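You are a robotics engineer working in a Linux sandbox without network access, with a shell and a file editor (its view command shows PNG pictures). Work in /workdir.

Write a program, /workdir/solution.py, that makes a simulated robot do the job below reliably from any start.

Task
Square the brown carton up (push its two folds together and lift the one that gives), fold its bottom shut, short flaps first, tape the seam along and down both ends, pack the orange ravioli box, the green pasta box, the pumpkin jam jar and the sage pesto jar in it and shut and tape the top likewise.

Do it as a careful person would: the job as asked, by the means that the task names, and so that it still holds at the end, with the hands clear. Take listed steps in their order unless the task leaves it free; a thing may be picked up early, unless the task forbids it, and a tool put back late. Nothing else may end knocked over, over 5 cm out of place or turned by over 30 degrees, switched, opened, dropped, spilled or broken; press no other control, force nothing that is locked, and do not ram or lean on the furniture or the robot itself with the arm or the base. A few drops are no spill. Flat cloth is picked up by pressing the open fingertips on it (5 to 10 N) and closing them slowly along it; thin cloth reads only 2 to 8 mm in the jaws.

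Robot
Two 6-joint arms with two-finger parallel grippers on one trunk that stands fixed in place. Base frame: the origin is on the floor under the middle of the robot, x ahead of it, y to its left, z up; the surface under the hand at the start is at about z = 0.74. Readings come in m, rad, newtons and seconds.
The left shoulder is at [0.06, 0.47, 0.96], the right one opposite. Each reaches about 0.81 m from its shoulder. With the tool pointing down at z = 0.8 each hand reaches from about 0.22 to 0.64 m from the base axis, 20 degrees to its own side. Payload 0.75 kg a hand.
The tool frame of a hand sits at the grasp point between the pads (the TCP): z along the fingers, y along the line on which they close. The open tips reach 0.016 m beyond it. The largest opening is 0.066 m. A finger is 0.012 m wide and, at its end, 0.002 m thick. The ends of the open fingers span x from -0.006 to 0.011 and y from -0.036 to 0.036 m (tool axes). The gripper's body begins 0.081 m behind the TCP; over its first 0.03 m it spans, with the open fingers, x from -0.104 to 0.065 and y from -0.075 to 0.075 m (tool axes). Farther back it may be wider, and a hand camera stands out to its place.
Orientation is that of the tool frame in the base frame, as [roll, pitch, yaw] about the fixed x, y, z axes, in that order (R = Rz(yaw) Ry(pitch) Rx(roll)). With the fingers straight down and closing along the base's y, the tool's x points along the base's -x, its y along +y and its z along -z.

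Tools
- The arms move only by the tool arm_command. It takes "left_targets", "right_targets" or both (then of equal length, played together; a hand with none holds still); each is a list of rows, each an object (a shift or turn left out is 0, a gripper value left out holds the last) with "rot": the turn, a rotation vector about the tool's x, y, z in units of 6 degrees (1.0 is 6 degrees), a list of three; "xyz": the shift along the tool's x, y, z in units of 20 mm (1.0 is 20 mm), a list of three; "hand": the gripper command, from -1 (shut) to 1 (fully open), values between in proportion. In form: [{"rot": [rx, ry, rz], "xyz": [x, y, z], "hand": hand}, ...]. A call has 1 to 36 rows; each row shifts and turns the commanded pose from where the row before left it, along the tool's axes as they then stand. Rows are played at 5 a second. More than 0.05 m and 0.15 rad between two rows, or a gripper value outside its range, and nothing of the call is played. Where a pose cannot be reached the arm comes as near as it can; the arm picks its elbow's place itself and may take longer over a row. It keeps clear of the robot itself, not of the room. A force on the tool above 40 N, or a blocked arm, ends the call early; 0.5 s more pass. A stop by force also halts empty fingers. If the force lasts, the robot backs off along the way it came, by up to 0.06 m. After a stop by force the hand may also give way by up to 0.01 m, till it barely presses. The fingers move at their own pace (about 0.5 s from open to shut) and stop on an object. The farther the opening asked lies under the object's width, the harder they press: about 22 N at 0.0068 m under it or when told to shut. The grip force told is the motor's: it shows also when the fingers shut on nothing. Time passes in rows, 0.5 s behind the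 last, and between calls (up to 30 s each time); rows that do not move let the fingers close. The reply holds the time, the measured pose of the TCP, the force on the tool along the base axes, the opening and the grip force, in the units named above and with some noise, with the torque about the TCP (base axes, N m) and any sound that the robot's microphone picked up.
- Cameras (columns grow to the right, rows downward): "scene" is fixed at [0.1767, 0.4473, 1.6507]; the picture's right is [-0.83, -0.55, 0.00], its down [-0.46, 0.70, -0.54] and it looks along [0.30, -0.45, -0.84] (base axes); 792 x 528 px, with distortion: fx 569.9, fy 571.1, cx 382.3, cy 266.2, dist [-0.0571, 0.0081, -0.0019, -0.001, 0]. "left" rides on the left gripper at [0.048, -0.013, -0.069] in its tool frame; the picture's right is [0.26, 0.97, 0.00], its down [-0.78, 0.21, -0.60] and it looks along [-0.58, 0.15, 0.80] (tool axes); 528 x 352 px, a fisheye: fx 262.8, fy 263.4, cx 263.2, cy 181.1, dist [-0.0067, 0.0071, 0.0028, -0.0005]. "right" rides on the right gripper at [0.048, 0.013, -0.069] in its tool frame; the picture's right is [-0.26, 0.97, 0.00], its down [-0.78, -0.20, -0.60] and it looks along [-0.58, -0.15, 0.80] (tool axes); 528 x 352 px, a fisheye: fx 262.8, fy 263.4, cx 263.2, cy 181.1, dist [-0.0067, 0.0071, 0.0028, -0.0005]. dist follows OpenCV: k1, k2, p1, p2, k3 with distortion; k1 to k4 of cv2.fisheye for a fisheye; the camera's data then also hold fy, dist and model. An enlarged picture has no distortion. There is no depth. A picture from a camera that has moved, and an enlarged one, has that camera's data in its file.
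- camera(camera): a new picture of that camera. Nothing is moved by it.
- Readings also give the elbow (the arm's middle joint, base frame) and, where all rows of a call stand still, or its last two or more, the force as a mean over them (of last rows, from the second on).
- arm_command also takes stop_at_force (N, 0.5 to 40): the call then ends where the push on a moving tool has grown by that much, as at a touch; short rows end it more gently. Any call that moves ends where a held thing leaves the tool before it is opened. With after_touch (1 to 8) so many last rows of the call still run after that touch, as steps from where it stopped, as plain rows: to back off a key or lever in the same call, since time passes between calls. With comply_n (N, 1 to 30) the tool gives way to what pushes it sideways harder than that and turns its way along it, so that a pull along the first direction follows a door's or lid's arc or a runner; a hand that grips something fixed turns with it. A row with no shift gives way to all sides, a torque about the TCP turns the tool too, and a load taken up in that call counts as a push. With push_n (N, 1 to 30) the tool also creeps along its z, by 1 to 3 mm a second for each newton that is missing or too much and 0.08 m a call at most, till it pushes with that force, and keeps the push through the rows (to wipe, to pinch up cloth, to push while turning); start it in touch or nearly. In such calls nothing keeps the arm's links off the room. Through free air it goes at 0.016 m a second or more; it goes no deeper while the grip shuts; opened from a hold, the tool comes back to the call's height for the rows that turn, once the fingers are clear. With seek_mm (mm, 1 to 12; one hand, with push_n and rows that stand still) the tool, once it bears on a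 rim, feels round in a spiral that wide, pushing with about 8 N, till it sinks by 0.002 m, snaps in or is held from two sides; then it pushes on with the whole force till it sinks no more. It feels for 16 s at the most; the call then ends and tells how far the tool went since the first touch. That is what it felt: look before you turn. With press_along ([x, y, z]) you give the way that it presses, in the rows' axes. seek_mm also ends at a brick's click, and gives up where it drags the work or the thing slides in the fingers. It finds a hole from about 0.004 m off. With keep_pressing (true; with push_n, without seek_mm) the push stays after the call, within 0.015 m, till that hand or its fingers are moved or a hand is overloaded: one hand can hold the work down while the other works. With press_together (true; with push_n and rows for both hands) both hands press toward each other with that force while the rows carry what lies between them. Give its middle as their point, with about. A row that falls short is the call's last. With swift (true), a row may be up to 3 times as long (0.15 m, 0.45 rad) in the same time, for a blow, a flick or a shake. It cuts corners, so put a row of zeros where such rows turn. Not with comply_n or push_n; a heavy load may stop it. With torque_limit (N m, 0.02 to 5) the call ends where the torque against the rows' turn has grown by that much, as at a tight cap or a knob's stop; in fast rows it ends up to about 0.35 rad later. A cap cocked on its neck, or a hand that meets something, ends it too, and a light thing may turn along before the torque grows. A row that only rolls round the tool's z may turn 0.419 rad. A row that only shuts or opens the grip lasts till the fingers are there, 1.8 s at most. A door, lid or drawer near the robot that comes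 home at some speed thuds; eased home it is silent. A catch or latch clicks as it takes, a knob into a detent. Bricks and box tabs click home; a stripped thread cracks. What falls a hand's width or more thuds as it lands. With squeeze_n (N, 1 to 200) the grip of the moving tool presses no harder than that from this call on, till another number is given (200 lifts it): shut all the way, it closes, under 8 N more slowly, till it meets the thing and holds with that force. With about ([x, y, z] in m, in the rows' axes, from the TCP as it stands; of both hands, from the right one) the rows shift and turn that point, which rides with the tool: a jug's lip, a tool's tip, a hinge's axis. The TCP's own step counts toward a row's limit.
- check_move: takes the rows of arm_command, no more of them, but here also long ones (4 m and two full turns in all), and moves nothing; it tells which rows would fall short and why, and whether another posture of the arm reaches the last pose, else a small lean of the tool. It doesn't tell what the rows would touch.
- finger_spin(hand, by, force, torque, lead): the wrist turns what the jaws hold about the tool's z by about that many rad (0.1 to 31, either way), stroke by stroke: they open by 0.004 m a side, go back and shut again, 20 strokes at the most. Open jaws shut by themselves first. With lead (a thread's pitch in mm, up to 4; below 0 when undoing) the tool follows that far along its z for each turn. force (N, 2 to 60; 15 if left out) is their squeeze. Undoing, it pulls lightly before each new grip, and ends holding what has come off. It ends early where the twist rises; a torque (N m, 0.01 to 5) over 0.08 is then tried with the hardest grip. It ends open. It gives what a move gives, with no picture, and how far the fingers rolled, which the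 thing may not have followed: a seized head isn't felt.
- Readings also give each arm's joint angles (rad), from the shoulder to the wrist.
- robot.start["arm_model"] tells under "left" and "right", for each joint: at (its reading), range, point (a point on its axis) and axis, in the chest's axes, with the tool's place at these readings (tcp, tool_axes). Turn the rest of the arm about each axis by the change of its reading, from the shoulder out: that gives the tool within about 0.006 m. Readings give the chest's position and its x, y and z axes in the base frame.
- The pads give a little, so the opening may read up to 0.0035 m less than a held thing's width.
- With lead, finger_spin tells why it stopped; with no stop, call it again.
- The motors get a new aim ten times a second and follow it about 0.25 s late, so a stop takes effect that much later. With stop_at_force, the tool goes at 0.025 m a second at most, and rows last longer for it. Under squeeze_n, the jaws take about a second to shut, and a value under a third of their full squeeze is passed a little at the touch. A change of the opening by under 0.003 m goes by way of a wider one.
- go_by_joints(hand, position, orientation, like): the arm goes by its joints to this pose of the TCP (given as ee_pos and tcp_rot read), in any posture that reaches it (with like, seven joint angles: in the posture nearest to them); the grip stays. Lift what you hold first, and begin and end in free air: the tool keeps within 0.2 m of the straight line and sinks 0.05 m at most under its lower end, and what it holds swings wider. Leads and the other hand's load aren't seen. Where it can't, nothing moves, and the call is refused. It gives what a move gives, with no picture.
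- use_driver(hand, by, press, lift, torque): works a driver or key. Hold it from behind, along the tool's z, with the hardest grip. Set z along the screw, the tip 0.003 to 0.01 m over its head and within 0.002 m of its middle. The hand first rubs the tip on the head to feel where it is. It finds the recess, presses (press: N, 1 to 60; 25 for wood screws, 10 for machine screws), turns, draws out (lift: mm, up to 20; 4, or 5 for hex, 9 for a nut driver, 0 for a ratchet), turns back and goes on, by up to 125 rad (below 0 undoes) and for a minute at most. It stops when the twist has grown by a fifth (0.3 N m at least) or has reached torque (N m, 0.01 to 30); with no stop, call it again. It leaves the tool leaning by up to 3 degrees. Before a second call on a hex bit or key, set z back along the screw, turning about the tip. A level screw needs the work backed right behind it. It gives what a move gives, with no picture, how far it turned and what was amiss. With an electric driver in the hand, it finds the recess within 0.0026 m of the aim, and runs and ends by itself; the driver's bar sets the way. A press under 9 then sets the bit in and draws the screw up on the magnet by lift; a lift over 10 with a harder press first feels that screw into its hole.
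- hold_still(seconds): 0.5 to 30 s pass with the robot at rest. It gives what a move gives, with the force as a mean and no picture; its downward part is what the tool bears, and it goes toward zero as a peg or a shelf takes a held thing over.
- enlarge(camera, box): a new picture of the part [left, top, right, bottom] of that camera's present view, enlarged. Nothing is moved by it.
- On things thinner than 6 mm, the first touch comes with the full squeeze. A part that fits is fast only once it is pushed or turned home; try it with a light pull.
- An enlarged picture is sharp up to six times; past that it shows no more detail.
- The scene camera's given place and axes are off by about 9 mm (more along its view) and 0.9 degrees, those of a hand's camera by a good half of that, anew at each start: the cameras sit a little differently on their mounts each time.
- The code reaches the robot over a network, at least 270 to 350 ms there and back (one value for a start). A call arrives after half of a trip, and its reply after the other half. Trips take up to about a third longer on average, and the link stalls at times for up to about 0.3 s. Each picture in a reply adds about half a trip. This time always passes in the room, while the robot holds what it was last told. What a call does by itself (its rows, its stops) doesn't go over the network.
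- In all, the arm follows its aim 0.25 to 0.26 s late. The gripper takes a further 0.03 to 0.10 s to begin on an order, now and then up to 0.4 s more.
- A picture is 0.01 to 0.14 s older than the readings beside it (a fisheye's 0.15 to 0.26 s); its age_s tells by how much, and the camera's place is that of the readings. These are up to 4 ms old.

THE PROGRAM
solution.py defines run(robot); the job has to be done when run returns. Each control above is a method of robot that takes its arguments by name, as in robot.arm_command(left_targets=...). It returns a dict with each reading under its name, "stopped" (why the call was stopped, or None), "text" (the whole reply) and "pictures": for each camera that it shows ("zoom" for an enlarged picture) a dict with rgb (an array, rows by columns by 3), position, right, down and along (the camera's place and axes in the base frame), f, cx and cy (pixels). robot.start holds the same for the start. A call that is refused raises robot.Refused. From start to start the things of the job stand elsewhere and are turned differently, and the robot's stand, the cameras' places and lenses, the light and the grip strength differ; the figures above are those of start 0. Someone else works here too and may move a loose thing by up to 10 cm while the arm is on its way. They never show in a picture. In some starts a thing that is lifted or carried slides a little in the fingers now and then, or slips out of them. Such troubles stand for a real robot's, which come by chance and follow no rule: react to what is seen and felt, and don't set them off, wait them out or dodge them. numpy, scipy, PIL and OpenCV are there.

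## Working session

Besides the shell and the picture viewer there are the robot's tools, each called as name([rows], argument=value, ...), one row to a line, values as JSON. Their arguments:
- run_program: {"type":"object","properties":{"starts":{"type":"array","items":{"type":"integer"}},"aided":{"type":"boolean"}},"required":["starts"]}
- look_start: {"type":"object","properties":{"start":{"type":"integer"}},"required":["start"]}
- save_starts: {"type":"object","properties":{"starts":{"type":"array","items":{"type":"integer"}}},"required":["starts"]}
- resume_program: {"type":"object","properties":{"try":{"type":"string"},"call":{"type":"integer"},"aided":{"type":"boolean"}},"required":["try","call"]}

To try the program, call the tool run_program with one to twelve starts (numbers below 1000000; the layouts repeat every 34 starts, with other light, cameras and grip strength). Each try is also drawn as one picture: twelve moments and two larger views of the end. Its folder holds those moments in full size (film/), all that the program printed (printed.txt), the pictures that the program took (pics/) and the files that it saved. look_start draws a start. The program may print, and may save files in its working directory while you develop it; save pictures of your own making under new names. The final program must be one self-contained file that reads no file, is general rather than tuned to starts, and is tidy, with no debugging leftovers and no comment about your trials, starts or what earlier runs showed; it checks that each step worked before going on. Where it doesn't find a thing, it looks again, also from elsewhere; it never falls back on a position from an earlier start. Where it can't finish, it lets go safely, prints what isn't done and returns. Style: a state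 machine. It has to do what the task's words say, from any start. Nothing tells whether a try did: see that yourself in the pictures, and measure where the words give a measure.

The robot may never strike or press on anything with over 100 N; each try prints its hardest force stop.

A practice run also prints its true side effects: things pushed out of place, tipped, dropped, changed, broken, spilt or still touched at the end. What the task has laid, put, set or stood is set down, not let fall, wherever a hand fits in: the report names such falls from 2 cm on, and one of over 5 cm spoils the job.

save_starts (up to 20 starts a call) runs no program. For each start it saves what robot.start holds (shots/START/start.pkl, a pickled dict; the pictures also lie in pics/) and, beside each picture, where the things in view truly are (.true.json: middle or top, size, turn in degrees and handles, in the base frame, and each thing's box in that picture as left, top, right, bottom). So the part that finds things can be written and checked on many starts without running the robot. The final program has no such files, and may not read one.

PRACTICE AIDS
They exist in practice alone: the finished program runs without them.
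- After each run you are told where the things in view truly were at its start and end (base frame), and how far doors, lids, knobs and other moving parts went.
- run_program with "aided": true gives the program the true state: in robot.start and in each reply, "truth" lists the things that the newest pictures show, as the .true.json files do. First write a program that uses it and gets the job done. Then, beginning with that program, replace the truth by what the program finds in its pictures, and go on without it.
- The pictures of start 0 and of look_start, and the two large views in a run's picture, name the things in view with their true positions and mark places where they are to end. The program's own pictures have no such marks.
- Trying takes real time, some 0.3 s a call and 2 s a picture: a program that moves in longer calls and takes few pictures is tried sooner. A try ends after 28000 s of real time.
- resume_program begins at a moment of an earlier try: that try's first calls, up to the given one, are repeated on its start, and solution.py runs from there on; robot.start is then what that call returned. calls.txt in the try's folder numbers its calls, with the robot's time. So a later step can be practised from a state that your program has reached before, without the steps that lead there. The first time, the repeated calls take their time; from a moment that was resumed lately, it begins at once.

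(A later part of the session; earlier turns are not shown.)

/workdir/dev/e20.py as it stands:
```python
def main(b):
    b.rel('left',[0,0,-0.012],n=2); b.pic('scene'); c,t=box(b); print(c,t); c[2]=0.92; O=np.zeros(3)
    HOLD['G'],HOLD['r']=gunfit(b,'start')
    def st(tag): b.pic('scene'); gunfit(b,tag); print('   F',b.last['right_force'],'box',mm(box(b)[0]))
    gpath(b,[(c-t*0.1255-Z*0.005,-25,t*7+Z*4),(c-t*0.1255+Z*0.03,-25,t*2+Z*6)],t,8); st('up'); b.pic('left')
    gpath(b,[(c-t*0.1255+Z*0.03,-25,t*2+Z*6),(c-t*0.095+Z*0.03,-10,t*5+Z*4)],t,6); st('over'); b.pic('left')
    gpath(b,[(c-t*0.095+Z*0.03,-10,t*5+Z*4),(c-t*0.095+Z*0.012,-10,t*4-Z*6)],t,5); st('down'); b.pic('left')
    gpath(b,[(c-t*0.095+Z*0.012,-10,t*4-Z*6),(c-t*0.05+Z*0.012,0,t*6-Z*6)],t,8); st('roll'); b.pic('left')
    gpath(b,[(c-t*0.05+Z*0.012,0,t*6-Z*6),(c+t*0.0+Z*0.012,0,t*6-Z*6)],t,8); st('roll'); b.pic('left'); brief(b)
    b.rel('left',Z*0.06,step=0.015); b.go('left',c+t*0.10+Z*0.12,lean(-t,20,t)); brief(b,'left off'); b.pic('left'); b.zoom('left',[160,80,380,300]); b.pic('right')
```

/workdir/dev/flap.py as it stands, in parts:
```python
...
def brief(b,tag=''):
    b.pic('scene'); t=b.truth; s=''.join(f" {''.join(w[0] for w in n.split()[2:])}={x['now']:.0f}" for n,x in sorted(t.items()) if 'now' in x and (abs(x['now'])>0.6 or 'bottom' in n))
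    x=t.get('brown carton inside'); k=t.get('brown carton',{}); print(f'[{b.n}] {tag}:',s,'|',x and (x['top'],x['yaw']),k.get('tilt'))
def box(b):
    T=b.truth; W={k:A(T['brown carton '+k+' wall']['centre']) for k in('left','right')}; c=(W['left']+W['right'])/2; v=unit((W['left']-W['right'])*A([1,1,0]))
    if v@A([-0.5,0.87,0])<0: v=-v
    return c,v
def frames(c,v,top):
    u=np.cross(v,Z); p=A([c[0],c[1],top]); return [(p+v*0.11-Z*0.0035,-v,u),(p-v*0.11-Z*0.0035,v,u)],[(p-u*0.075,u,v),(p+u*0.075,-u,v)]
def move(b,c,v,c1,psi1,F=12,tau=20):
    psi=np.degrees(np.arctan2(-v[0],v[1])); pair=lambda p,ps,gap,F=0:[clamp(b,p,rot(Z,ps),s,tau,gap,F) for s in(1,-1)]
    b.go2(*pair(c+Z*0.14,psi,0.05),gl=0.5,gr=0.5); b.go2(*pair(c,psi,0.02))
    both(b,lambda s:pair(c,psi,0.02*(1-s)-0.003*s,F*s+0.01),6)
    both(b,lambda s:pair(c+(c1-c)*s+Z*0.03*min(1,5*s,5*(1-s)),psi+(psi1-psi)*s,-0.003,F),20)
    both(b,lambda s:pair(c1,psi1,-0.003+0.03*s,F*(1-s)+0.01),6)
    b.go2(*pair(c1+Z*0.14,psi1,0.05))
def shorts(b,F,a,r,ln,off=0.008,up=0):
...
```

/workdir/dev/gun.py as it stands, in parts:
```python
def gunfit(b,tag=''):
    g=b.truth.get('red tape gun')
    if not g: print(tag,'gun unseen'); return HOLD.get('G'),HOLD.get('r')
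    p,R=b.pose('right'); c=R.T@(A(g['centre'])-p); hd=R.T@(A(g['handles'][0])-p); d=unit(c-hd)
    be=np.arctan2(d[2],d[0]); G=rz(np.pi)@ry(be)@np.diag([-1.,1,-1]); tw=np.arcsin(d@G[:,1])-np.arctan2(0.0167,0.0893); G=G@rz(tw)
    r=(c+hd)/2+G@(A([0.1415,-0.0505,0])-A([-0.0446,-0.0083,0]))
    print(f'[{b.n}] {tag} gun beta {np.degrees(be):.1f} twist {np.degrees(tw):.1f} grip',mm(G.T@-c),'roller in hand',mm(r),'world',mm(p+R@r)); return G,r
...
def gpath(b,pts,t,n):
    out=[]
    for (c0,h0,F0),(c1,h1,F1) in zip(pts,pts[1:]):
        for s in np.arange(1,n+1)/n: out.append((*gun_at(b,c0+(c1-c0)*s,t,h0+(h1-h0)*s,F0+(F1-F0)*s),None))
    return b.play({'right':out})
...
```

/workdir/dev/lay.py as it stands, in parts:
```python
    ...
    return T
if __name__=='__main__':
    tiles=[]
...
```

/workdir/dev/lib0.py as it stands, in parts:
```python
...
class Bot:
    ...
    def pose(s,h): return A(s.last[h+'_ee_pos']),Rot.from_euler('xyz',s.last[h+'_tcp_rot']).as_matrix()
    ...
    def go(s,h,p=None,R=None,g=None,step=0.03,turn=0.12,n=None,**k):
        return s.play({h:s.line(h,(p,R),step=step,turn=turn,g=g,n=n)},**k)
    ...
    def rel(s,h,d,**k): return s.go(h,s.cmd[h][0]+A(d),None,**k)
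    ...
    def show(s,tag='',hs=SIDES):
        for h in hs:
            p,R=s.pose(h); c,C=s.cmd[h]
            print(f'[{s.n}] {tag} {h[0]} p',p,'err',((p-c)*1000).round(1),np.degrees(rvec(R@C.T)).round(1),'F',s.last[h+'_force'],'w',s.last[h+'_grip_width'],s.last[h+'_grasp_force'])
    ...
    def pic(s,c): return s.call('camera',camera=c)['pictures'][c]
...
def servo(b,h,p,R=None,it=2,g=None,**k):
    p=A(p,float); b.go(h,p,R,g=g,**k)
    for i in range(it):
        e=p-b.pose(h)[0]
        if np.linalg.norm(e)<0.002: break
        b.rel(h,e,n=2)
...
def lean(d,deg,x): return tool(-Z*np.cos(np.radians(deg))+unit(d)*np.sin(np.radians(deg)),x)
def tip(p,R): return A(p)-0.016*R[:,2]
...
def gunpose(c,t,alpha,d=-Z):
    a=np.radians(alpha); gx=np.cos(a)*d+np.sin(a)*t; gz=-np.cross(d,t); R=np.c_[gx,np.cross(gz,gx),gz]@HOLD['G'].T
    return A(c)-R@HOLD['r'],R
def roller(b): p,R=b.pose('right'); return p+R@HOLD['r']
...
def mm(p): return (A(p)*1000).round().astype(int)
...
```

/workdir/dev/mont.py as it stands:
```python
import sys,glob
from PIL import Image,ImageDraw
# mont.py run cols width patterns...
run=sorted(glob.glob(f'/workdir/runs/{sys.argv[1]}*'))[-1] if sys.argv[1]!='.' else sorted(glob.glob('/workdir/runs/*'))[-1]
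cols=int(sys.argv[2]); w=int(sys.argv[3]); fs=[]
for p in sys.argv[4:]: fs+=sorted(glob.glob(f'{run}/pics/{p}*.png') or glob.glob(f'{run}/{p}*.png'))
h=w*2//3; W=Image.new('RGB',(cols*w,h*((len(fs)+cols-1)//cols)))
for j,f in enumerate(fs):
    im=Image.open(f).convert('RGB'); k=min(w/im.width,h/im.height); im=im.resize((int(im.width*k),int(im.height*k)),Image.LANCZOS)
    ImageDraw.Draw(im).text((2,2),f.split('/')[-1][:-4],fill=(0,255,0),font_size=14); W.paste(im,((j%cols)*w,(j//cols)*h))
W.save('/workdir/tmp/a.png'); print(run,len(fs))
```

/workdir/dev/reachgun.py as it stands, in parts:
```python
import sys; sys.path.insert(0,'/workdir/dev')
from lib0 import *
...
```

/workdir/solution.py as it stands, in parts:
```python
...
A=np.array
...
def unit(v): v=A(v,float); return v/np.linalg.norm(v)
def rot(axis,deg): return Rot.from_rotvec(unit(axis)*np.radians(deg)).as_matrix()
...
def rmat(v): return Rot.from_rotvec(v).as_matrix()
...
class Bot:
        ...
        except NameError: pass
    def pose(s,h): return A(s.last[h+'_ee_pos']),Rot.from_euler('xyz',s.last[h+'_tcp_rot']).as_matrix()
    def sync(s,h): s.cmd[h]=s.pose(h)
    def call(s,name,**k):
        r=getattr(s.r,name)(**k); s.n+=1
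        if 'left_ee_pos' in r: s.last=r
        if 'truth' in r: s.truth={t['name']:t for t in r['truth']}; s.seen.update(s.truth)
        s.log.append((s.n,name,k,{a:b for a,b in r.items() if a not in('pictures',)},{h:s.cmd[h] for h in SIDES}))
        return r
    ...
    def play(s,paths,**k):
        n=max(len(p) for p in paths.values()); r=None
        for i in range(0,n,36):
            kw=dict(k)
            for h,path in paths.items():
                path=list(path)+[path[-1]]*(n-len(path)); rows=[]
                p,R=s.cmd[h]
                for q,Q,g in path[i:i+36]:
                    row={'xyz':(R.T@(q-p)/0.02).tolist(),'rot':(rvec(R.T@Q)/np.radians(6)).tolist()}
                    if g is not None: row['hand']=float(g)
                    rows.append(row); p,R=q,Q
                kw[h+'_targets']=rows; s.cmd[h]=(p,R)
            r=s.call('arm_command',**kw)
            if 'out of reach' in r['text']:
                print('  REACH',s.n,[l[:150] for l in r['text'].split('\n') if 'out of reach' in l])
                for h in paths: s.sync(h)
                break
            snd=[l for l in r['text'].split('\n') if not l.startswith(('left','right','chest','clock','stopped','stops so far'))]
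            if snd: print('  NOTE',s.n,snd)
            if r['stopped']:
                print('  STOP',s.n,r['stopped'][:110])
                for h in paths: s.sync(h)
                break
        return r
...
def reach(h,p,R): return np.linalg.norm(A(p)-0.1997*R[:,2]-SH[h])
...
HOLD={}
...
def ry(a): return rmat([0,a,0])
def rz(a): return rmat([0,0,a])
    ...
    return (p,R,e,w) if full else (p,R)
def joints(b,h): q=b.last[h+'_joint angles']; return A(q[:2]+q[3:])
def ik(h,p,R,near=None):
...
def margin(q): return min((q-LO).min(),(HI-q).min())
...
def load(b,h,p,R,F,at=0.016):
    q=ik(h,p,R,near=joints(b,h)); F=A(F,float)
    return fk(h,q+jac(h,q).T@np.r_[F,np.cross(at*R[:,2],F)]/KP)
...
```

resume_program(try="runs/033_start14", call=145, aided=true)

```text
start 14: the program crashed; ended at 414 s after 3 calls; force stops 0; side effects: pc carton back bottom is still touched; pc carton front bottom is still touched; pc gun is still touched; picture: runs/034_start14/film.png
truly, at the start (base frame, m): brown carton middle [0.369, -0.03, 0.742], turned -72.0 degrees; orange ravioli box middle [0.518, 0.282, 0.768], turned -83.0 degrees; brown carton inside top [0.327, -0.044, 0.818], turned -72.0 degrees; green pasta box middle [0.424, 0.271, 0.768], turned -83.0 degrees; pumpkin jam jar middle [0.314, 0.306, 0.772], turned -83.0 degrees; sage pesto jar middle [0.325, 0.211, 0.772], turned -83.0 degrees; gift board middle [0.414, 0.27, 0.744], turned -83.0 degrees; brown carton left wall middle [0.358, 0.004, 0.748], turned to 2.0 degrees (shut 90.0, open 0.0); brown carton left bottom flap middle [0.278, -0.023, 0.748], turned to 0.0 degrees (shut 90.0, open 0.0); brown carton front bottom flap middle [0.285, -0.058, 0.742], turned to 0.0 degrees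 (shut 90.0, open 0.0); brown carton left top flap middle [0.439, 0.031, 0.748], turned to 0.0 degrees (shut 90.0, open 0.0); brown carton front top flap middle [0.454, -0.002, 0.742], turned to 0.0 degrees (shut 90.0, open 0.0); brown carton back wall middle [0.417, -0.172, 0.751], turned to 178.0 degrees (shut 90.0, open 0.0); brown carton back bottom flap middle [0.332, -0.2, 0.751], turned to 0.0 degrees (shut 90.0, open 0.0); brown carton back top flap middle [0.501, -0.144, 0.751], turned to 0.0 degrees (shut 90.0, open 0.0); brown carton right bottom flap middle [0.347, -0.232, 0.744], turned to -0.0 degrees (shut 90.0, open 0.0)
truly, at the end (base frame, m): brown carton middle [0.313, -0.178, 0.865], turned -60.0 degrees; orange ravioli box middle [0.518, 0.282, 0.768], turned -83.0 degrees; brown carton inside top [0.379, -0.14, 0.91], turned -60.0 degrees; green pasta box middle [0.424, 0.271, 0.768], turned -83.0 degrees; pumpkin jam jar middle [0.314, 0.306, 0.772], turned -83.0 degrees; sage pesto jar middle [0.325, 0.211, 0.772], turned -83.0 degrees; brown carton left bottom flap middle [0.342, -0.077, 0.912], turned to 90.0 degrees (shut 90.0, open 0.0); brown carton back bottom flap middle [0.413, -0.121, 0.92], turned to 84.8 degrees (shut 90.0, open 0.0); red tape gun middle [0.493, -0.336, 1.018], turned 128.0 degrees; brown carton left wall middle [0.324, -0.043, 0.866], turned to 89.9 degrees (shut 90.0, open 0.0); brown carton front bottom flap middle [0.345, -0.16, 0.916], turned to 90.3 degrees (shut 90.0, open 0.0); brown carton back wall middle [0.446, -0.102, 0.866], turned to 90.1 degrees (shut 90.0, open 0.0); brown carton right bottom flap middle [0.415, -0.204, 0.912], turned to 90.0 degrees (shut 90.0, open 0.0); brown carton left top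 flap middle [0.325, -0.043, 0.781], turned to -0.0 degrees (shut 90.0, open 0.0); brown carton right wall middle [0.435, -0.237, 0.866], turned to 89.9 degrees (shut 90.0, open 0.0); brown carton front top flap middle [0.32, -0.174, 0.777], turned to 12.3 degrees (shut 90.0, open 0.0)
truly, parts that move: brown carton left wall turns from 90 (shut) to 0 (open) degrees: 2 at the start, 2 to 89.9 on the way, 89.9 at the end; brown carton left bottom flap turns from 90 (shut) to 0 (open) degrees: 0 at the start, 0 to 90 on the way, 90 at the end; brown carton front bottom flap turns from 90 (shut) to 0 (open) degrees: 0 at the start, 0 to 90.3 on the way, 90.3 at the end; brown carton left top flap turns from 90 (shut) to 0 (open) degrees: 0 at the start, 0 to 0 on the way, -0 at the end; brown carton front top flap turns from 90 (shut) to 0 (open) degrees: 0 at the start, 0 to 15.1 on the way, 12.3 at the end; brown carton back wall turns from 90 (shut) to 0 (open) degrees: 178 at the start, 90.1 to 178 on the way, 90.1 at the end; brown carton back bottom flap turns from 90 (shut) to 0 (open) degrees: 0 at the start, 0 to 85.7 on the way, 84.8 at the end; brown carton back top flap turns from 90 (shut) to 0 (open) degrees: 0 at the start, 0 to 0 on the way, 0 at the end
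Traceback (most recent call last):
  File "solution.py", line 107, in run
    try: main(b)
         ~~~~^^^
  File "solution.py", line 266, in main
    b.rel('left',[0,0,-0.012],n=2); b.pic('scene'); c,t=box(b); print(c,t); c[2]=0.92; O=np.zeros(3)
                                                        ~~~^^^
  File "solution.py", line 206, in box
    T=b.truth; W={k:A(T['brown carton '+k+' wall']['centre']) for k in('left','right')}; c=(W['left']+W['right'])/2; v=unit((W['left']-W['right'])*A([1,1,0]))
                      ~^^^^^^^^^^^^^^^^^^^^^^^^^^^
KeyError: 'brown carton right wall'
```

```bash
cd /workdir; ls runs/034*/pics | grep png | tr '\n' ' '; python3 dev/mont.py . 3 520 '1[89]*left' '20*left' '*zoom' '20*right'
```

```text
184_zoom.png 185_scene.png 187_scene.png /workdir/runs/034_start14 1
```

```bash
cd /workdir; cat > dev/fake.py <<'E'
# dry run of solution.py against a kinematic stand-in: fake.py RUN CALL | fake.py START
import sys,glob,pickle,runpy,os,json,numpy as np
sys.path.insert(0,'/workdir/dev'); import lib0 as L
from scipy.spatial.transform import Rotation as Rot
class Fake:
    class Refused(Exception): pass
    def __init__(s,a):
        if len(a)==2:
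            run=sorted(glob.glob(f'/workdir/runs/{a[0]}*'))[-1]; log=[e for e in pickle.load(open(run+'/log.pkl','rb')) if e[0]<=int(a[1])]; st=int(run.split('start')[-1])
        else: log=[]; st=int(a[0])
        s.start=pickle.load(open(f'/workdir/shots/{st%34}/start.pkl','rb')); s.pics=dict(s.start['pictures']); s.T={}
        for f in glob.glob(f'/workdir/shots/{st%34}/pics/*.true.json'): s.T.update({t['name']:t for t in json.load(open(f))['things']})
        for e in log: s.start.update(e[3]); s.T.update({t['name']:t for t in e[3].get('truth',[])})
        s.start['truth']=list(s.T.values()); s.r=dict(s.start); s.clock=0; s.n=0
        s.P={h:(np.array(s.r[h+'_ee_pos']),Rot.from_euler('xyz',s.r[h+'_tcp_rot']).as_matrix()) for h in L.SIDES}
        if log and not log[-1][3].get('stopped'): s.P=dict(log[-1][4])
        s.q={h:np.array(s.r[h+'_joint angles'])[[0,1,3,4,5,6]] for h in L.SIDES}
    def reply(s,dt=0.4,**k):
        s.clock+=dt; r=dict(s.r,text='',stopped=None,clock=s.clock,pictures={}); r.update(k)
        for h in L.SIDES:
            r[h+'_ee_pos']=s.P[h][0].tolist(); r[h+'_tcp_rot']=Rot.from_matrix(s.P[h][1]).as_euler('xyz').tolist(); q=s.q[h].tolist(); r[h+'_joint angles']=q[:2]+[0]+q[2:]
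        return r
    def arm_command(s,**k):
        s.n+=1
        for h in L.SIDES:
            said=False; rows=k.get(h+'_targets',[])
            for i,row in enumerate(rows):
                d=np.array(row['xyz'])*0.02; w=np.radians(6)*np.array(row['rot']); p,R=s.P[h]
                if np.linalg.norm(d)>0.05 or np.linalg.norm(w)>0.15: print('FAKE step too long',s.n,h,i,d,w)
                s.P[h]=(p+R@d,R@L.rmat(w)); q=L.ik(h,*s.P[h],near=s.q[h]); bad=q is None or L.margin(q)<0.02 or L.reach(h,*s.P[h])>0.595 or np.abs(q-s.q[h]).max()>0.6
                if bad and not said: print('FAKE',s.n,h,'row',i,'reach',round(L.reach(h,*s.P[h]),3),s.q[h].round(2),q if q is None else q.round(2)); said=True
                if q is not None: s.q[h]=q
        return s.reply(0.85+0.2*max(len(k.get(h+'_targets',[])) for h in L.SIDES))
    def camera(s,camera): return s.reply(pictures={camera:s.pics[camera]})
    def enlarge(s,camera,box): return s.reply(pictures={'zoom':s.pics[camera]})
    def hold_still(s,seconds): return s.reply(seconds)
if __name__=='__main__':
    os.chdir('/workdir/tmp'); F=Fake(sys.argv[1:]); runpy.run_path('/workdir/solution.py')['run'](F); print('FAKE done',round(F.clock),'s')
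E
python3 - <<'E'
s=open('/workdir/dev/flap.py').read()
a=s.index('def box(b):'); e=s.index('def frames')
s=s[:a]+'''def box(b):
    T=b.truth; g=lambda k:T.get('brown carton'+k); C=[]; v=None
    if g(''): v=rot(Z,g('')['yaw'])@-X
    for k in(' back wall',' left wall',' right wall'):
        if v is None and g(k):
            v=unit((A(g(k)['centre'])-g(k)['pivot'])*A([1,1,0]))
            if k!=' back wall': v=np.cross(Z,v)
    if v@A([-0.5,0.87,0])<0: v=-v
    u=np.cross(v,Z); W=[A(g(k)['centre']) if g(k) else None for k in('',' back wall',' left wall',' right wall')]
    if W[2] is not None and W[3] is not None: return (W[2]+W[3])/2,unit((W[2]-W[3])*A([1,1,0]))*np.sign((W[2]-W[3])@v)
    if W[0] is not None and W[1] is not None: return (W[0]+W[1])/2,v
    return np.mean([w+d for w,d in zip(W,(u*0.0768,-u*0.0768,-v*0.1118,v*0.1118)) if w is not None],0),v
'''+s[e:]
open('/workdir/dev/flap.py','w').write(s)
s=open('/workdir/dev/gun.py').read()
s=s.replace("def gunfit(b,tag=''):\n","HOLD['G']=rz(np.pi)@ry(np.radians(47))@np.diag([-1.,1,-1]); HOLD['r']=A([0.137,0.044,0.135])\ndef gunfit(b,tag=''):\n")
open('/workdir/dev/gun.py','w').write(s)
E
./mk -r 033 145 dev/flap.py dev/gun.py dev/e20.py; python3 dev/fake.py 033 145 | grep -v gun
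```

```text
runs/033_start14 enlarge
  NOTE 146 ['']
[ 0.3805 -0.14    0.866 ] [-0.5033  0.8641  0.    ]
  NOTE 148 ['']
   F [4.2, -2.7, -11.3] box [ 380 -140  866]
  NOTE 151 ['']
   F [4.2, -2.7, -11.3] box [ 380 -140  866]
  NOTE 154 ['']
   F [4.2, -2.7, -11.3] box [ 380 -140  866]
  NOTE 157 ['']
   F [4.2, -2.7, -11.3] box [ 380 -140  866]
  NOTE 160 ['']
   F [4.2, -2.7, -11.3] box [ 380 -140  866]
[163] :  bbf=85 bw=90 fbf=90 ftf=13 lbf=90 lw=90 rbf=90 rw=90 | ([0.379, -0.14, 0.91], -60.0) 89
  NOTE 164 ['']
  NOTE 165 ['']
[166] left off:  bbf=85 bw=90 fbf=90 ftf=13 lbf=90 lw=90 rbf=90 rw=90 | ([0.379, -0.14, 0.91], -60.0) 89
FAKE done 22 s
```

resume_program(try="runs/033_start14", call=145, aided=true)

```text
start 14: the program ran to its end; ended at 438 s after 25 calls; force stops 0; side effects: pc gun is still touched; picture: runs/035_start14/film.png
truly, at the start (base frame, m): brown carton middle [0.369, -0.03, 0.742], turned -72.0 degrees; orange ravioli box middle [0.518, 0.282, 0.768], turned -83.0 degrees; brown carton inside top [0.327, -0.044, 0.818], turned -72.0 degrees; green pasta box middle [0.424, 0.271, 0.768], turned -83.0 degrees; pumpkin jam jar middle [0.314, 0.306, 0.772], turned -83.0 degrees; sage pesto jar middle [0.325, 0.211, 0.772], turned -83.0 degrees; gift board middle [0.414, 0.27, 0.744], turned -83.0 degrees; brown carton left wall middle [0.358, 0.004, 0.748], turned to 2.0 degrees (shut 90.0, open 0.0); brown carton left bottom flap middle [0.278, -0.023, 0.748], turned to 0.0 degrees (shut 90.0, open 0.0); brown carton front bottom flap middle [0.285, -0.058, 0.742], turned to 0.0 degrees (shut 90.0, open 0.0); brown carton left top flap middle [0.439, 0.031, 0.748], turned to 0.0 degrees (shut 90.0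, open 0.0); brown carton front top flap middle [0.454, -0.002, 0.742], turned to 0.0 degrees (shut 90.0, open 0.0); brown carton back wall middle [0.417, -0.172, 0.751], turned to 178.0 degrees (shut 90.0, open 0.0); brown carton back bottom flap middle [0.332, -0.2, 0.751], turned to 0.0 degrees (shut 90.0, open 0.0); brown carton back top flap middle [0.501, -0.144, 0.751], turned to 0.0 degrees (shut 90.0, open 0.0); brown carton right bottom flap middle [0.347, -0.232, 0.744], turned to -0.0 degrees (shut 90.0, open 0.0)
truly, at the end (base frame, m): brown carton middle [0.288, -0.16, 0.866], turned -63.0 degrees; orange ravioli box middle [0.518, 0.282, 0.768], turned -83.0 degrees; brown carton inside top [0.356, -0.125, 0.911], turned -63.0 degrees; green pasta box middle [0.424, 0.271, 0.768], turned -83.0 degrees; pumpkin jam jar middle [0.314, 0.306, 0.772], turned -83.0 degrees; sage pesto jar middle [0.325, 0.211, 0.772], turned -83.0 degrees; red tape gun middle [0.387, -0.185, 1.069], turned 129.0 degrees; brown carton left bottom flap middle [0.322, -0.059, 0.913], turned to 90.0 degrees (shut 90.0, open 0.0); brown carton back bottom flap middle [0.391, -0.107, 0.92], turned to 86.2 degrees (shut 90.0, open 0.0); brown carton front bottom flap middle [0.322, -0.143, 0.917], turned to 90.3 degrees (shut 90.0, open 0.0); brown carton left wall middle [0.305, -0.025, 0.866], turned to 90.0 degrees (shut 90.0, open 0.0); brown carton right bottom flap middle [0.39, -0.19, 0.913], turned to 90.0 degrees (shut 90.0, open 0.0); brown carton back wall middle [0.424, -0.089, 0.866], turned to 90.0 degrees (shut 90.0, open 0.0); brown carton right wall middle [0.408, -0.224, 0.866], turned to 90.0 degrees (shut 90.0, open 0.0); brown carton left top flap middle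 [0.305, -0.025, 0.781], turned to -0.0 degrees (shut 90.0, open 0.0); brown carton front top flap middle [0.291, -0.159, 0.778], turned to 4.4 degrees (shut 90.0, open 0.0)
truly, parts that move: brown carton left wall turns from 90 (shut) to 0 (open) degrees: 2 at the start, 2 to 90 on the way, 90 at the end; brown carton left bottom flap turns from 90 (shut) to 0 (open) degrees: 0 at the start, 0 to 90 on the way, 90 at the end; brown carton front bottom flap turns from 90 (shut) to 0 (open) degrees: 0 at the start, 0 to 90.3 on the way, 90.3 at the end; brown carton left top flap turns from 90 (shut) to 0 (open) degrees: 0 at the start, 0 to 0 on the way, -0 at the end; brown carton front top flap turns from 90 (shut) to 0 (open) degrees: 0 at the start, 0 to 12.6 on the way, 4.4 at the end; brown carton back wall turns from 90 (shut) to 0 (open) degrees: 178 at the start, 90 to 178 on the way, 90 at the end; brown carton back bottom flap turns from 90 (shut) to 0 (open) degrees: 0 at the start, 0 to 86.2 on the way, 86.2 at the end; brown carton back top flap turns from 90 (shut) to 0 (open) degrees: 0 at the start, 0 to 0 on the way, 0 at the end
[ 0.3795 -0.14    0.866 ] [-0.4966  0.868   0.    ]
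[148] start gun beta 47.2 twist -3.0 grip [-56 -17 -10] roller in hand [139  44 135] world [ 434 -253  910]
[150] up gun beta 47.5 twist -4.6 grip [-57 -17  -9] roller in hand [137  50 136] world [ 434 -234  964]
   F [2.8, -0.5, -9.7] box [ 380 -140  866]
[153] over gun beta 46.2 twist -6.1 grip [-63 -22 -12] roller in hand [146  51 135] world [ 410 -201  959]
   F [11.6, 3.1, 1.1] box [ 380 -140  866]
[156] down gun beta 46.1 twist -8.2 grip [-64 -22 -11] roller in hand [144  57 134] world [ 399 -203  939]
   F [9.9, 3.0, 8.5] box [ 380 -140  866]
  NOTE 158 ['heard: rip']
[159] roll gun beta 45.0 twist -6.8 grip [-67 -27 -13] roller in hand [152  49 133] world [ 378 -169  937]
   F [-2.2, -4.1, -1.4] box [ 380 -141  866]
  NOTE 161 ['heard: rip, rip']
[162] roll gun beta 44.9 twist -6.3 grip [-67 -29 -13] roller in hand [153  45 134] world [ 355 -130  937]
   F [-2.8, -5.9, -1.8] box [ 380 -141  866]
[164] :  bbf=86 bw=90 fbf=90 ftf=12 lbf=90 lw=90 rbf=90 rw=90 | ([0.379, -0.141, 0.91], -60.0) 89
  NOTE 165 ['heard: rip']
[167] left off:  bbf=86 bw=90 fbf=90 ftf=4 lbf=90 lw=90 rbf=90 rw=90 | ([0.356, -0.125, 0.911], -63.0) 90
```

```bash
cd /workdir; ls runs/035*/pics | grep png | tr '\n' ' '; python3 dev/mont.py . 3 520 '1[89]*left' '20*left' '2*zoom' '20*right'
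```

```text
185_zoom.png 186_scene.png 188_scene.png 190_scene.png 191_left.png 193_scene.png 194_left.png 196_scene.png 197_left.png 199_scene.png 200_left.png 202_scene.png 203_left.png 204_scene.png 207_scene.png 208_left.png 209_zoom.png 210_right.png /workdir/runs/035_start14 7
```

```bash
cd /workdir; python3 dev/mont.py . 3 520 191 197 203 207 208 209 210
```

```text
/workdir/runs/035_start14 7
```

View /workdir/tmp/a.png

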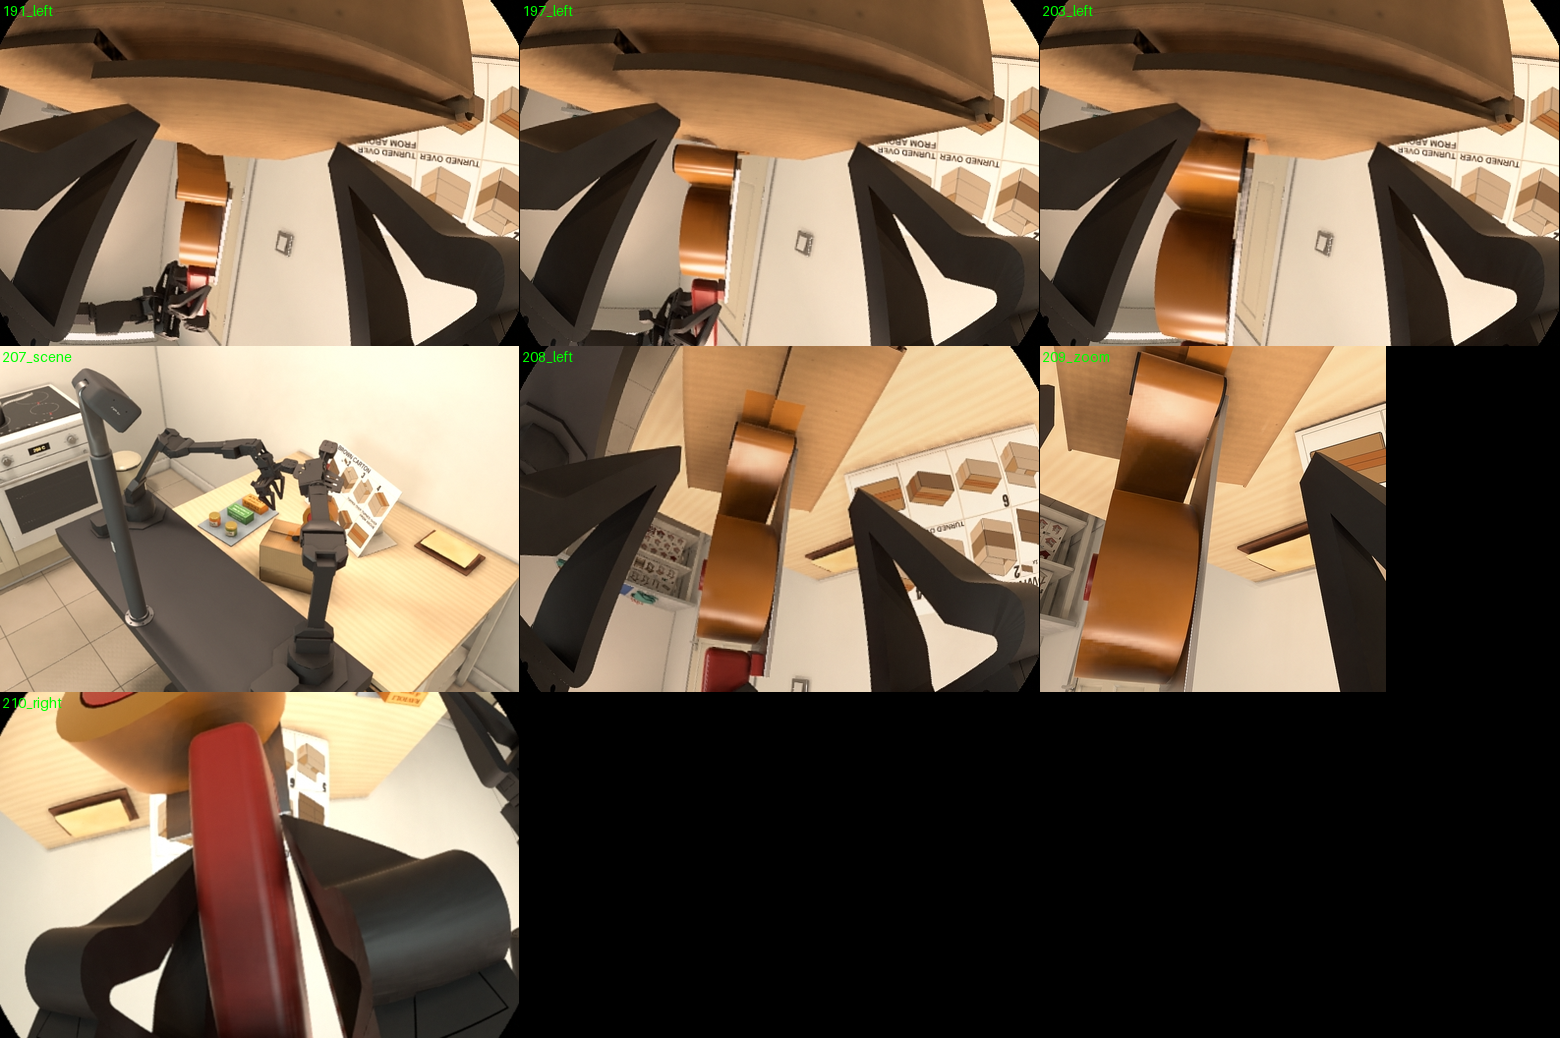

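```bash
cd /workdir
cat > dev/e21.py <<'E'
def main(b):
    b.pic('scene'); c,t=box(b); c[2]=0.92; O=np.zeros(3); u=np.cross(t,Z)
    HOLD['G'],HOLD['r']=gunfit(b,'start')
    def st(tag):
        b.pic('scene'); gunfit(b,tag); k,v=box(b); r=roller(b)-k; print('   F',b.last['right_force'],'box',mm(k),round(np.degrees(np.arctan2(-v[0],v[1]))),'rel',mm([r@np.cross(v,Z),r@v,r[2]-0.054]))
    st('0'); d=rot(Z,50)@u; R=lean(-d,50,d); P=c+u*0.055+t*0.02
    b.go('left',tip(P+Z*0.06,R),R,g=-1); servo(b,'left',tip(P+Z*0.015,R)); e=b.cmd['left'][0]-b.pose('left')[0]
    p,Q=load(b,'left',tip(P,R),R,-Z*14); b.go('left',p+e*A([1,1,0]),Q,step=0.006); b.show('hold',['left']); b.pic('left')
    r=roller(b); s0=(r-c)@t
    gpath(b,[(c+t*s0+Z*0.012,0,t*3-Z*6),(c+t*0.06+Z*0.012,20,t*6-Z*6)],t,8); st('roll')
    gpath(b,[(c+t*0.06+Z*0.012,20,t*6-Z*6),(c+t*0.105+Z*0.012,45,t*6-Z*6)],t,8); st('roll'); b.pic('left')
    gpath(b,[(c+t*0.105+Z*0.012,45,t*6-Z*6),(c+t*0.135+Z*0.012,50,t*6),(c+t*0.135-Z*0.015,55,t*3-Z*4)],t,6); st('corner')
    gpath(b,[(c+t*0.135-Z*0.015,55,t*3-Z*4),(c+t*0.1255-Z*0.015,55,-t*6-Z*4),(c+t*0.1255-Z*0.06,55,-t*6-Z*6)],t,8); st('down'); b.pic('left')
    for h0,h1 in((55,40),(40,28),(28,18)):
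        gpath(b,[(c+t*0.1255-Z*0.06,h0,-t*6-Z*6),(c+t*0.1255-Z*0.06,h1,-t*6-Z*6)],t,5); st(f'tilt {h1}')
    gpath(b,[(c+t*0.1255-Z*0.06,18,-t*6-Z*6),(c+t*0.18-Z*0.06,18,O)],t,8); st('away')
    b.rel('left',Z*0.06,step=0.015); b.go('left',c+t*0.12+u*0.16+Z*0.07,lean(-u,40,u)); brief(b,'left off'); b.pic('left')
E
./mk -r 035 170 dev/flap.py dev/gun.py dev/e21.py; python3 dev/fake.py 035 170 | grep FAKE
```

```text
runs/035_start14 camera
FAKE step too long 4 right 0 [0.0063 0.0466 0.0052] [ 0.132  -0.02   -0.0772]Traceback (most recent call last):
  File "/workdir/dev/fake.py", line 38, in <module>
    os.chdir('/workdir/tmp'); F=Fake(sys.argv[1:]); runpy.run_path('/workdir/solution.py')['run'](F); print('FAKE done',round(F.clock),'s')
                                                    ~~~~~~~~~~~~~~~~~~~~~~~~~~~~~~~~~~~~~~~~~~~~~^^^
  File "/workdir/solution.py", line 107, in run
    try: main(b)
         ~~~~^^^
  File "/workdir/solution.py", line 284, in main
    gpath(b,[(c+t*0.06+Z*0.012,20,t*6-Z*6),(c+t*0.105+Z*0.012,45,t*6-Z*6)],t,8); st('roll'); b.pic('left')
    ~~~~~^^^^^^^^^^^^^^^^^^^^^^^^^^^^^^^^^^^^^^^^^^^^^^^^^^^^^^^^^^^^^^^^^^^^^^
  File "/workdir/solution.py", line 266, in gpath
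    for s in np.arange(1,n+1)/n: out.append((*gun_at(b,c0+(c1-c0)*s,t,h0+(h1-h0)*s,F0+(F1-F0)*s),None))
                                              ~~~~~~^^^^^^^^^^^^^^^^^^^^^^^^^^^^^^^^^^^^^^^^^^^^
  File "/workdir/solution.py", line 262, in gun_at
    return fk('right',q+jac('right',q).T@np.r_[F,np.cross(A(c)-p,F)]/KP)
                        ~~~^^^^^^^^^^^
  File "/workdir/solution.py", line 170, in jac
    p,R=fk(h,q); J=np.zeros((6,6))
        ~~^^^^^
  File "/workdir/solution.py", line 147, in fk
    m=1 if h=='right' else -1; B=rz(m*q[0]); e=SH[h]+B@ry(q[1])@A([0.06,0,0.3]); F=B@ry(q[1]+q[2]-np.pi/2); w=e+0.3*F[:,0]
                                      ~^^^
TypeError: 'NoneType' object is not subscriptable
```

```bash
cd /workdir; cat > dev/reachgun.py <<'E'
exec(open('/workdir/dev/lib0.py').read()+open('/workdir/dev/flap.py').read()+open('/workdir/dev/gun.py').read())
def rg(c,t,s,dz,ha): return reach('right',*gunpose(c+t*s+Z*dz,t,-ha))
for top in(0.92,0.845):
 for cx in(0.36,0.43):
  for psi in(30,45,60,75,90):
    o=''
    for cy in(-0.10,-0.14,-0.18,-0.22):
        t=rot(Z,psi)@Y; u=np.cross(t,Z); c=A([cx,cy,top])
        start=max(rg(c,t,-0.15,-0.055,-10),rg(c,t,-0.1255,0.035,0)); far=max(rg(c,t,0.135,0.0,35),rg(c,t,0.135,-0.02,48),rg(c,t,0.15,-0.06,48))
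        d=rot(Z,max(0,min(45,100-psi)))@u; R=lean(-d,50,d); side=reach('left',tip(c+u*0.055+t*0.04+Z*0.03,R),R)
        R=lean(-t,35,t); strad=reach('left',tip(c+t*0.07+Z*0.05,R),R)
        o+=f' | {cy} '+' '.join(f'{x:.2f}'[1:]+('*' if x>0.58 else ' ') for x in(start,far,side,strad))
    print(top,cx,psi,o)
E
python3 dev/reachgun.py
```

```text
0.92 0.36 30  | -0.1 .46  .65* .52  .49  | -0.14 .45  .61* .55  .52  | -0.18 .44  .57  .58* .56  | -0.22 .43  .53  .61* .59*
0.92 0.36 45  | -0.1 .49  .57  .48  .50  | -0.14 .48  .53  .51  .53  | -0.18 .48  .50  .54  .57  | -0.22 .47  .46  .57  .61*
0.92 0.36 60  | -0.1 .54  .49  .45  .53  | -0.14 .52  .45  .48  .56  | -0.18 .52  .42  .51  .60* | -0.22 .51  .39  .55  .64*
0.92 0.36 75  | -0.1 .59* .42  .44  .56  | -0.14 .58  .39  .47  .60* | -0.18 .57  .36  .51  .64* | -0.22 .56  .33  .54  .68*
0.92 0.36 90  | -0.1 .65* .36  .44  .61* | -0.14 .63* .33  .47  .65* | -0.18 .62* .31  .51  .68* | -0.22 .61* .29  .54  .72*
0.92 0.43 30  | -0.1 .50  .65* .58  .52  | -0.14 .49  .61* .60* .55  | -0.18 .49  .58  .63* .58* | -0.22 .48  .54  .66* .62*
0.92 0.43 45  | -0.1 .54  .57  .52  .53  | -0.14 .53  .53  .55  .56  | -0.18 .53  .49  .58  .59* | -0.22 .52  .46  .61* .63*
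0.92 0.43 60  | -0.1 .59* .49  .49  .55  | -0.14 .58* .45  .52  .58* | -0.18 .58  .42  .55  .62* | -0.22 .57  .39  .58* .65*
0.92 0.43 75  | -0.1 .65* .42  .48  .58* | -0.14 .64* .39  .51  .62* | -0.18 .63* .36  .54  .65* | -0.22 .63* .34  .58  .69*
0.92 0.43 90  | -0.1 .71* .37  .48  .63* | -0.14 .69* .34  .51  .66* | -0.18 .68* .32  .54  .70* | -0.22 .67* .30  .57  .74*
0.845 0.36 30  | -0.1 .41  .63* .51  .46  | -0.14 .39  .59* .54  .50  | -0.18 .38  .55  .57  .54  | -0.22 .38  .51  .60* .57 
0.845 0.36 45  | -0.1 .45  .55  .46  .48  | -0.14 .44  .51  .49  .51  | -0.18 .43  .47  .52  .55  | -0.22 .42  .43  .56  .59*
0.845 0.36 60  | -0.1 .50  .46  .43  .50  | -0.14 .49  .42  .47  .54  | -0.18 .48  .39  .50  .58  | -0.22 .48  .35  .53  .62*
0.845 0.36 75  | -0.1 .56  .37  .43  .54  | -0.14 .55  .34  .46  .58* | -0.18 .54  .31  .49  .62* | -0.22 .54  .28  .53  .66*
0.845 0.36 90  | -0.1 .62* .31  .42  .59* | -0.14 .61* .28  .46  .63* | -0.18 .60* .25  .49  .67* | -0.22 .59* .22  .53  .71*
0.845 0.43 30  | -0.1 .46  .64* .56  .50  | -0.14 .45  .60* .59* .53  | -0.18 .44  .56  .62* .57  | -0.22 .43  .52  .65* .60*
0.845 0.43 45  | -0.1 .50  .55  .51  .50  | -0.14 .49  .51  .54  .54  | -0.18 .48  .47  .57  .57  | -0.22 .48  .43  .60* .61*
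0.845 0.43 60  | -0.1 .56  .45  .48  .53  | -0.14 .55  .42  .51  .56  | -0.18 .55  .38  .54  .60* | -0.22 .55  .35  .57  .64*
0.845 0.43 75  | -0.1 .63* .38  .47  .56  | -0.14 .62* .34  .50  .60* | -0.18 .61* .31  .53  .64* | -0.22 .60* .28  .56  .67*
0.845 0.43 90  | -0.1 .69* .32  .47  .61* | -0.14 .67* .29  .50  .64* | -0.18 .66* .26  .53  .68* | -0.22 .65* .24  .56  .72*
```

```bash
cd /workdir
cat dev/lay.py; cat dev/ortho.py; python3 - <<'E'
import json,glob
for s in range(34):
    T={}
    for f in glob.glob(f'/workdir/shots/{s}/pics/*.true.json'): T.update({t['name']:t for t in json.load(open(f))['things']})
    g=lambda n:(T[n]['centre'][:2],int(T[n]['yaw'])) if n in T else None
    print(s,g('brown carton'),g('gift board'),g('red tape gun'),g('carton leaflet'))
E
```

```text
import sys,json,glob,pickle; sys.path.insert(0,'dev')
from lib0 import *
def truth(s):
    T={}
    for f in glob.glob(f'shots/{s}/pics/*.true.json'):
        d=json.load(open(f))
        for t in (d if isinstance(d,list) else d.get('things',d)): T[t['name']]=t
    return T
if __name__=='__main__':
    tiles=[]
    for s in range(34):
        st=pickle.load(open(f'shots/{s}/start.pkl','rb')); c=st['pictures']['scene']; T=truth(s); k=200
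        xs=0.95-np.arange(190)/k; ys=0.6-np.arange(270)/k; P=np.stack(np.broadcast_arrays(xs[:,None],ys[None],0.74),-1).reshape(-1,3)
        uv=project(c,P).reshape(190,270,2).astype('f4'); im=cv2.remap(c['rgb'],uv[...,0],uv[...,1],1)
        px=lambda p:(int((0.6-p[1])*k),int((0.95-p[0])*k))
        for n,t in T.items():
            if 'size' in t and 'centre' in t:
                R=rot(Z,t['yaw']); a,b=t['size'][:2]; cc=A(t['centre'])
                if n=='brown carton': cc=cc+R[:,0]*0.075; a,b=0.37,0.255
                cv2.polylines(im,[A([px(cc+R@[i*a/2,j*b/2,0]) for i,j in((1,1),(1,-1),(-1,-1),(-1,1))])],1,(0,255,255) if 'carton' in n else (255,0,255))
        cv2.circle(im,px([0.35,0]),3,(255,0,0),-1); cv2.circle(im,px(SH['left']),int(.65*k),(0,255,0)); cv2.putText(im,str(s),(2,14),0,.5,(255,255,0),2); tiles.append(im)
    tiles+=[tiles[0]*0]*2
    cv2.imwrite('tmp/a.png',np.vstack([np.hstack(tiles[i:i+6]) for i in range(0,36,6)])[:,:,::-1])
import sys,json; sys.path.insert(0,'/workdir/dev')
from lib0 import *
def load(f):
    c=json.load(open(f.replace('.png','.json'))); c['rgb']=cv2.imread(f)[:,:,::-1]; return c
def ortho(c,o,ex,ey,w,h,res):
    i,j=np.meshgrid(np.arange(-w/2,w/2,res),np.arange(h/2,-h/2,-res))
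    P=A(o)+i[...,None]*ex+j[...,None]*ey; uv=project(c,P.reshape(-1,3)).reshape(*i.shape,2).astype(np.float32)
    return cv2.remap(np.ascontiguousarray(c['rgb']),uv[...,0],uv[...,1],cv2.INTER_CUBIC)
def grid(im,res,step=0.02):
    h,w=im.shape[:2]; s=step/res
    for a in range(-30,31):
        for b in range(-30,31):
            cv2.circle(im,(int(w/2+a*s),int(h/2+b*s)),2 if a and b else 3,(0,0,255) if a and b else (0,200,0),-1)
    return im
0 ([0.499, -0.138], -97) ([0.483, 0.239], 169) None None
1 ([0.34, -0.163], -75) ([0.464, 0.09], -94) None ([0.676, -0.268], -105)
2 ([0.475, -0.11], -90) ([0.511, 0.203], -179) None None
3 ([0.4, -0.055], -106) ([0.454, 0.281], 131) None None
4 ([0.47, -0.127], -105) None None None
5 ([0.338, -0.119], -107) ([0.353, 0.254], 3) None None
6 ([0.398, -0.121], -104) ([0.449, 0.209], 132) None None
7 ([0.425, -0.06], -90) ([0.465, 0.237], 76) None None
8 ([0.476, -0.154], -93) ([0.578, 0.178], -165) None None
9 ([0.432, -0.074], -103) ([0.485, 0.228], -73) None None
10 ([0.323, -0.17], -104) ([0.391, 0.145], 154) None None
11 ([0.425, -0.16], -90) ([0.535, 0.16], 95) None None
12 None ([0.395, 0.224], 80) None None
13 ([0.405, -0.052], -82) ([0.454, 0.265], -36) None None
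14 ([0.369, -0.03], -72) ([0.414, 0.27], -83) None None
15 ([0.458, -0.022], -71) ([0.403, 0.293], -17) None None
16 None ([0.491, 0.208], -3) None None
17 None ([0.571, 0.197], -104) None None
18 ([0.459, -0.061], -76) ([0.58, 0.236], -75) None None
19 None ([0.496, 0.105], -165) None None
20 ([0.392, -0.141], -73) ([0.48, 0.147], -111) None None
21 ([0.375, -0.138], -84) ([0.437, 0.187], 166) None None
22 ([0.439, -0.157], -95) ([0.382, 0.201], -6) None None
23 ([0.331, -0.264], -72) ([0.42, 0.129], 77) None ([0.701, -0.276], -108)
24 ([0.453, -0.134], -60) ([0.539, 0.13], 100) None None
25 ([0.399, -0.1], -102) ([0.42, 0.191], 176) None None
26 ([0.344, -0.139], -83) ([0.458, 0.145], -82) None None
27 ([0.404, -0.111], -95) ([0.56, 0.146], 97) None None
28 ([0.398, -0.128], -86) ([0.366, 0.166], -177) None None
29 ([0.428, -0.13], -68) None None None
30 ([0.455, -0.104], -124) ([0.411, 0.208], 70) None None
31 ([0.332, -0.165], -87) ([0.455, 0.18], -166) None ([0.709, -0.199], -92)
32 ([0.462, -0.161], -109) ([0.426, 0.155], -177) None None
33 ([0.421, -0.151], -102) ([0.479, 0.175], -48) ([0.424, -0.495], 12) None
```

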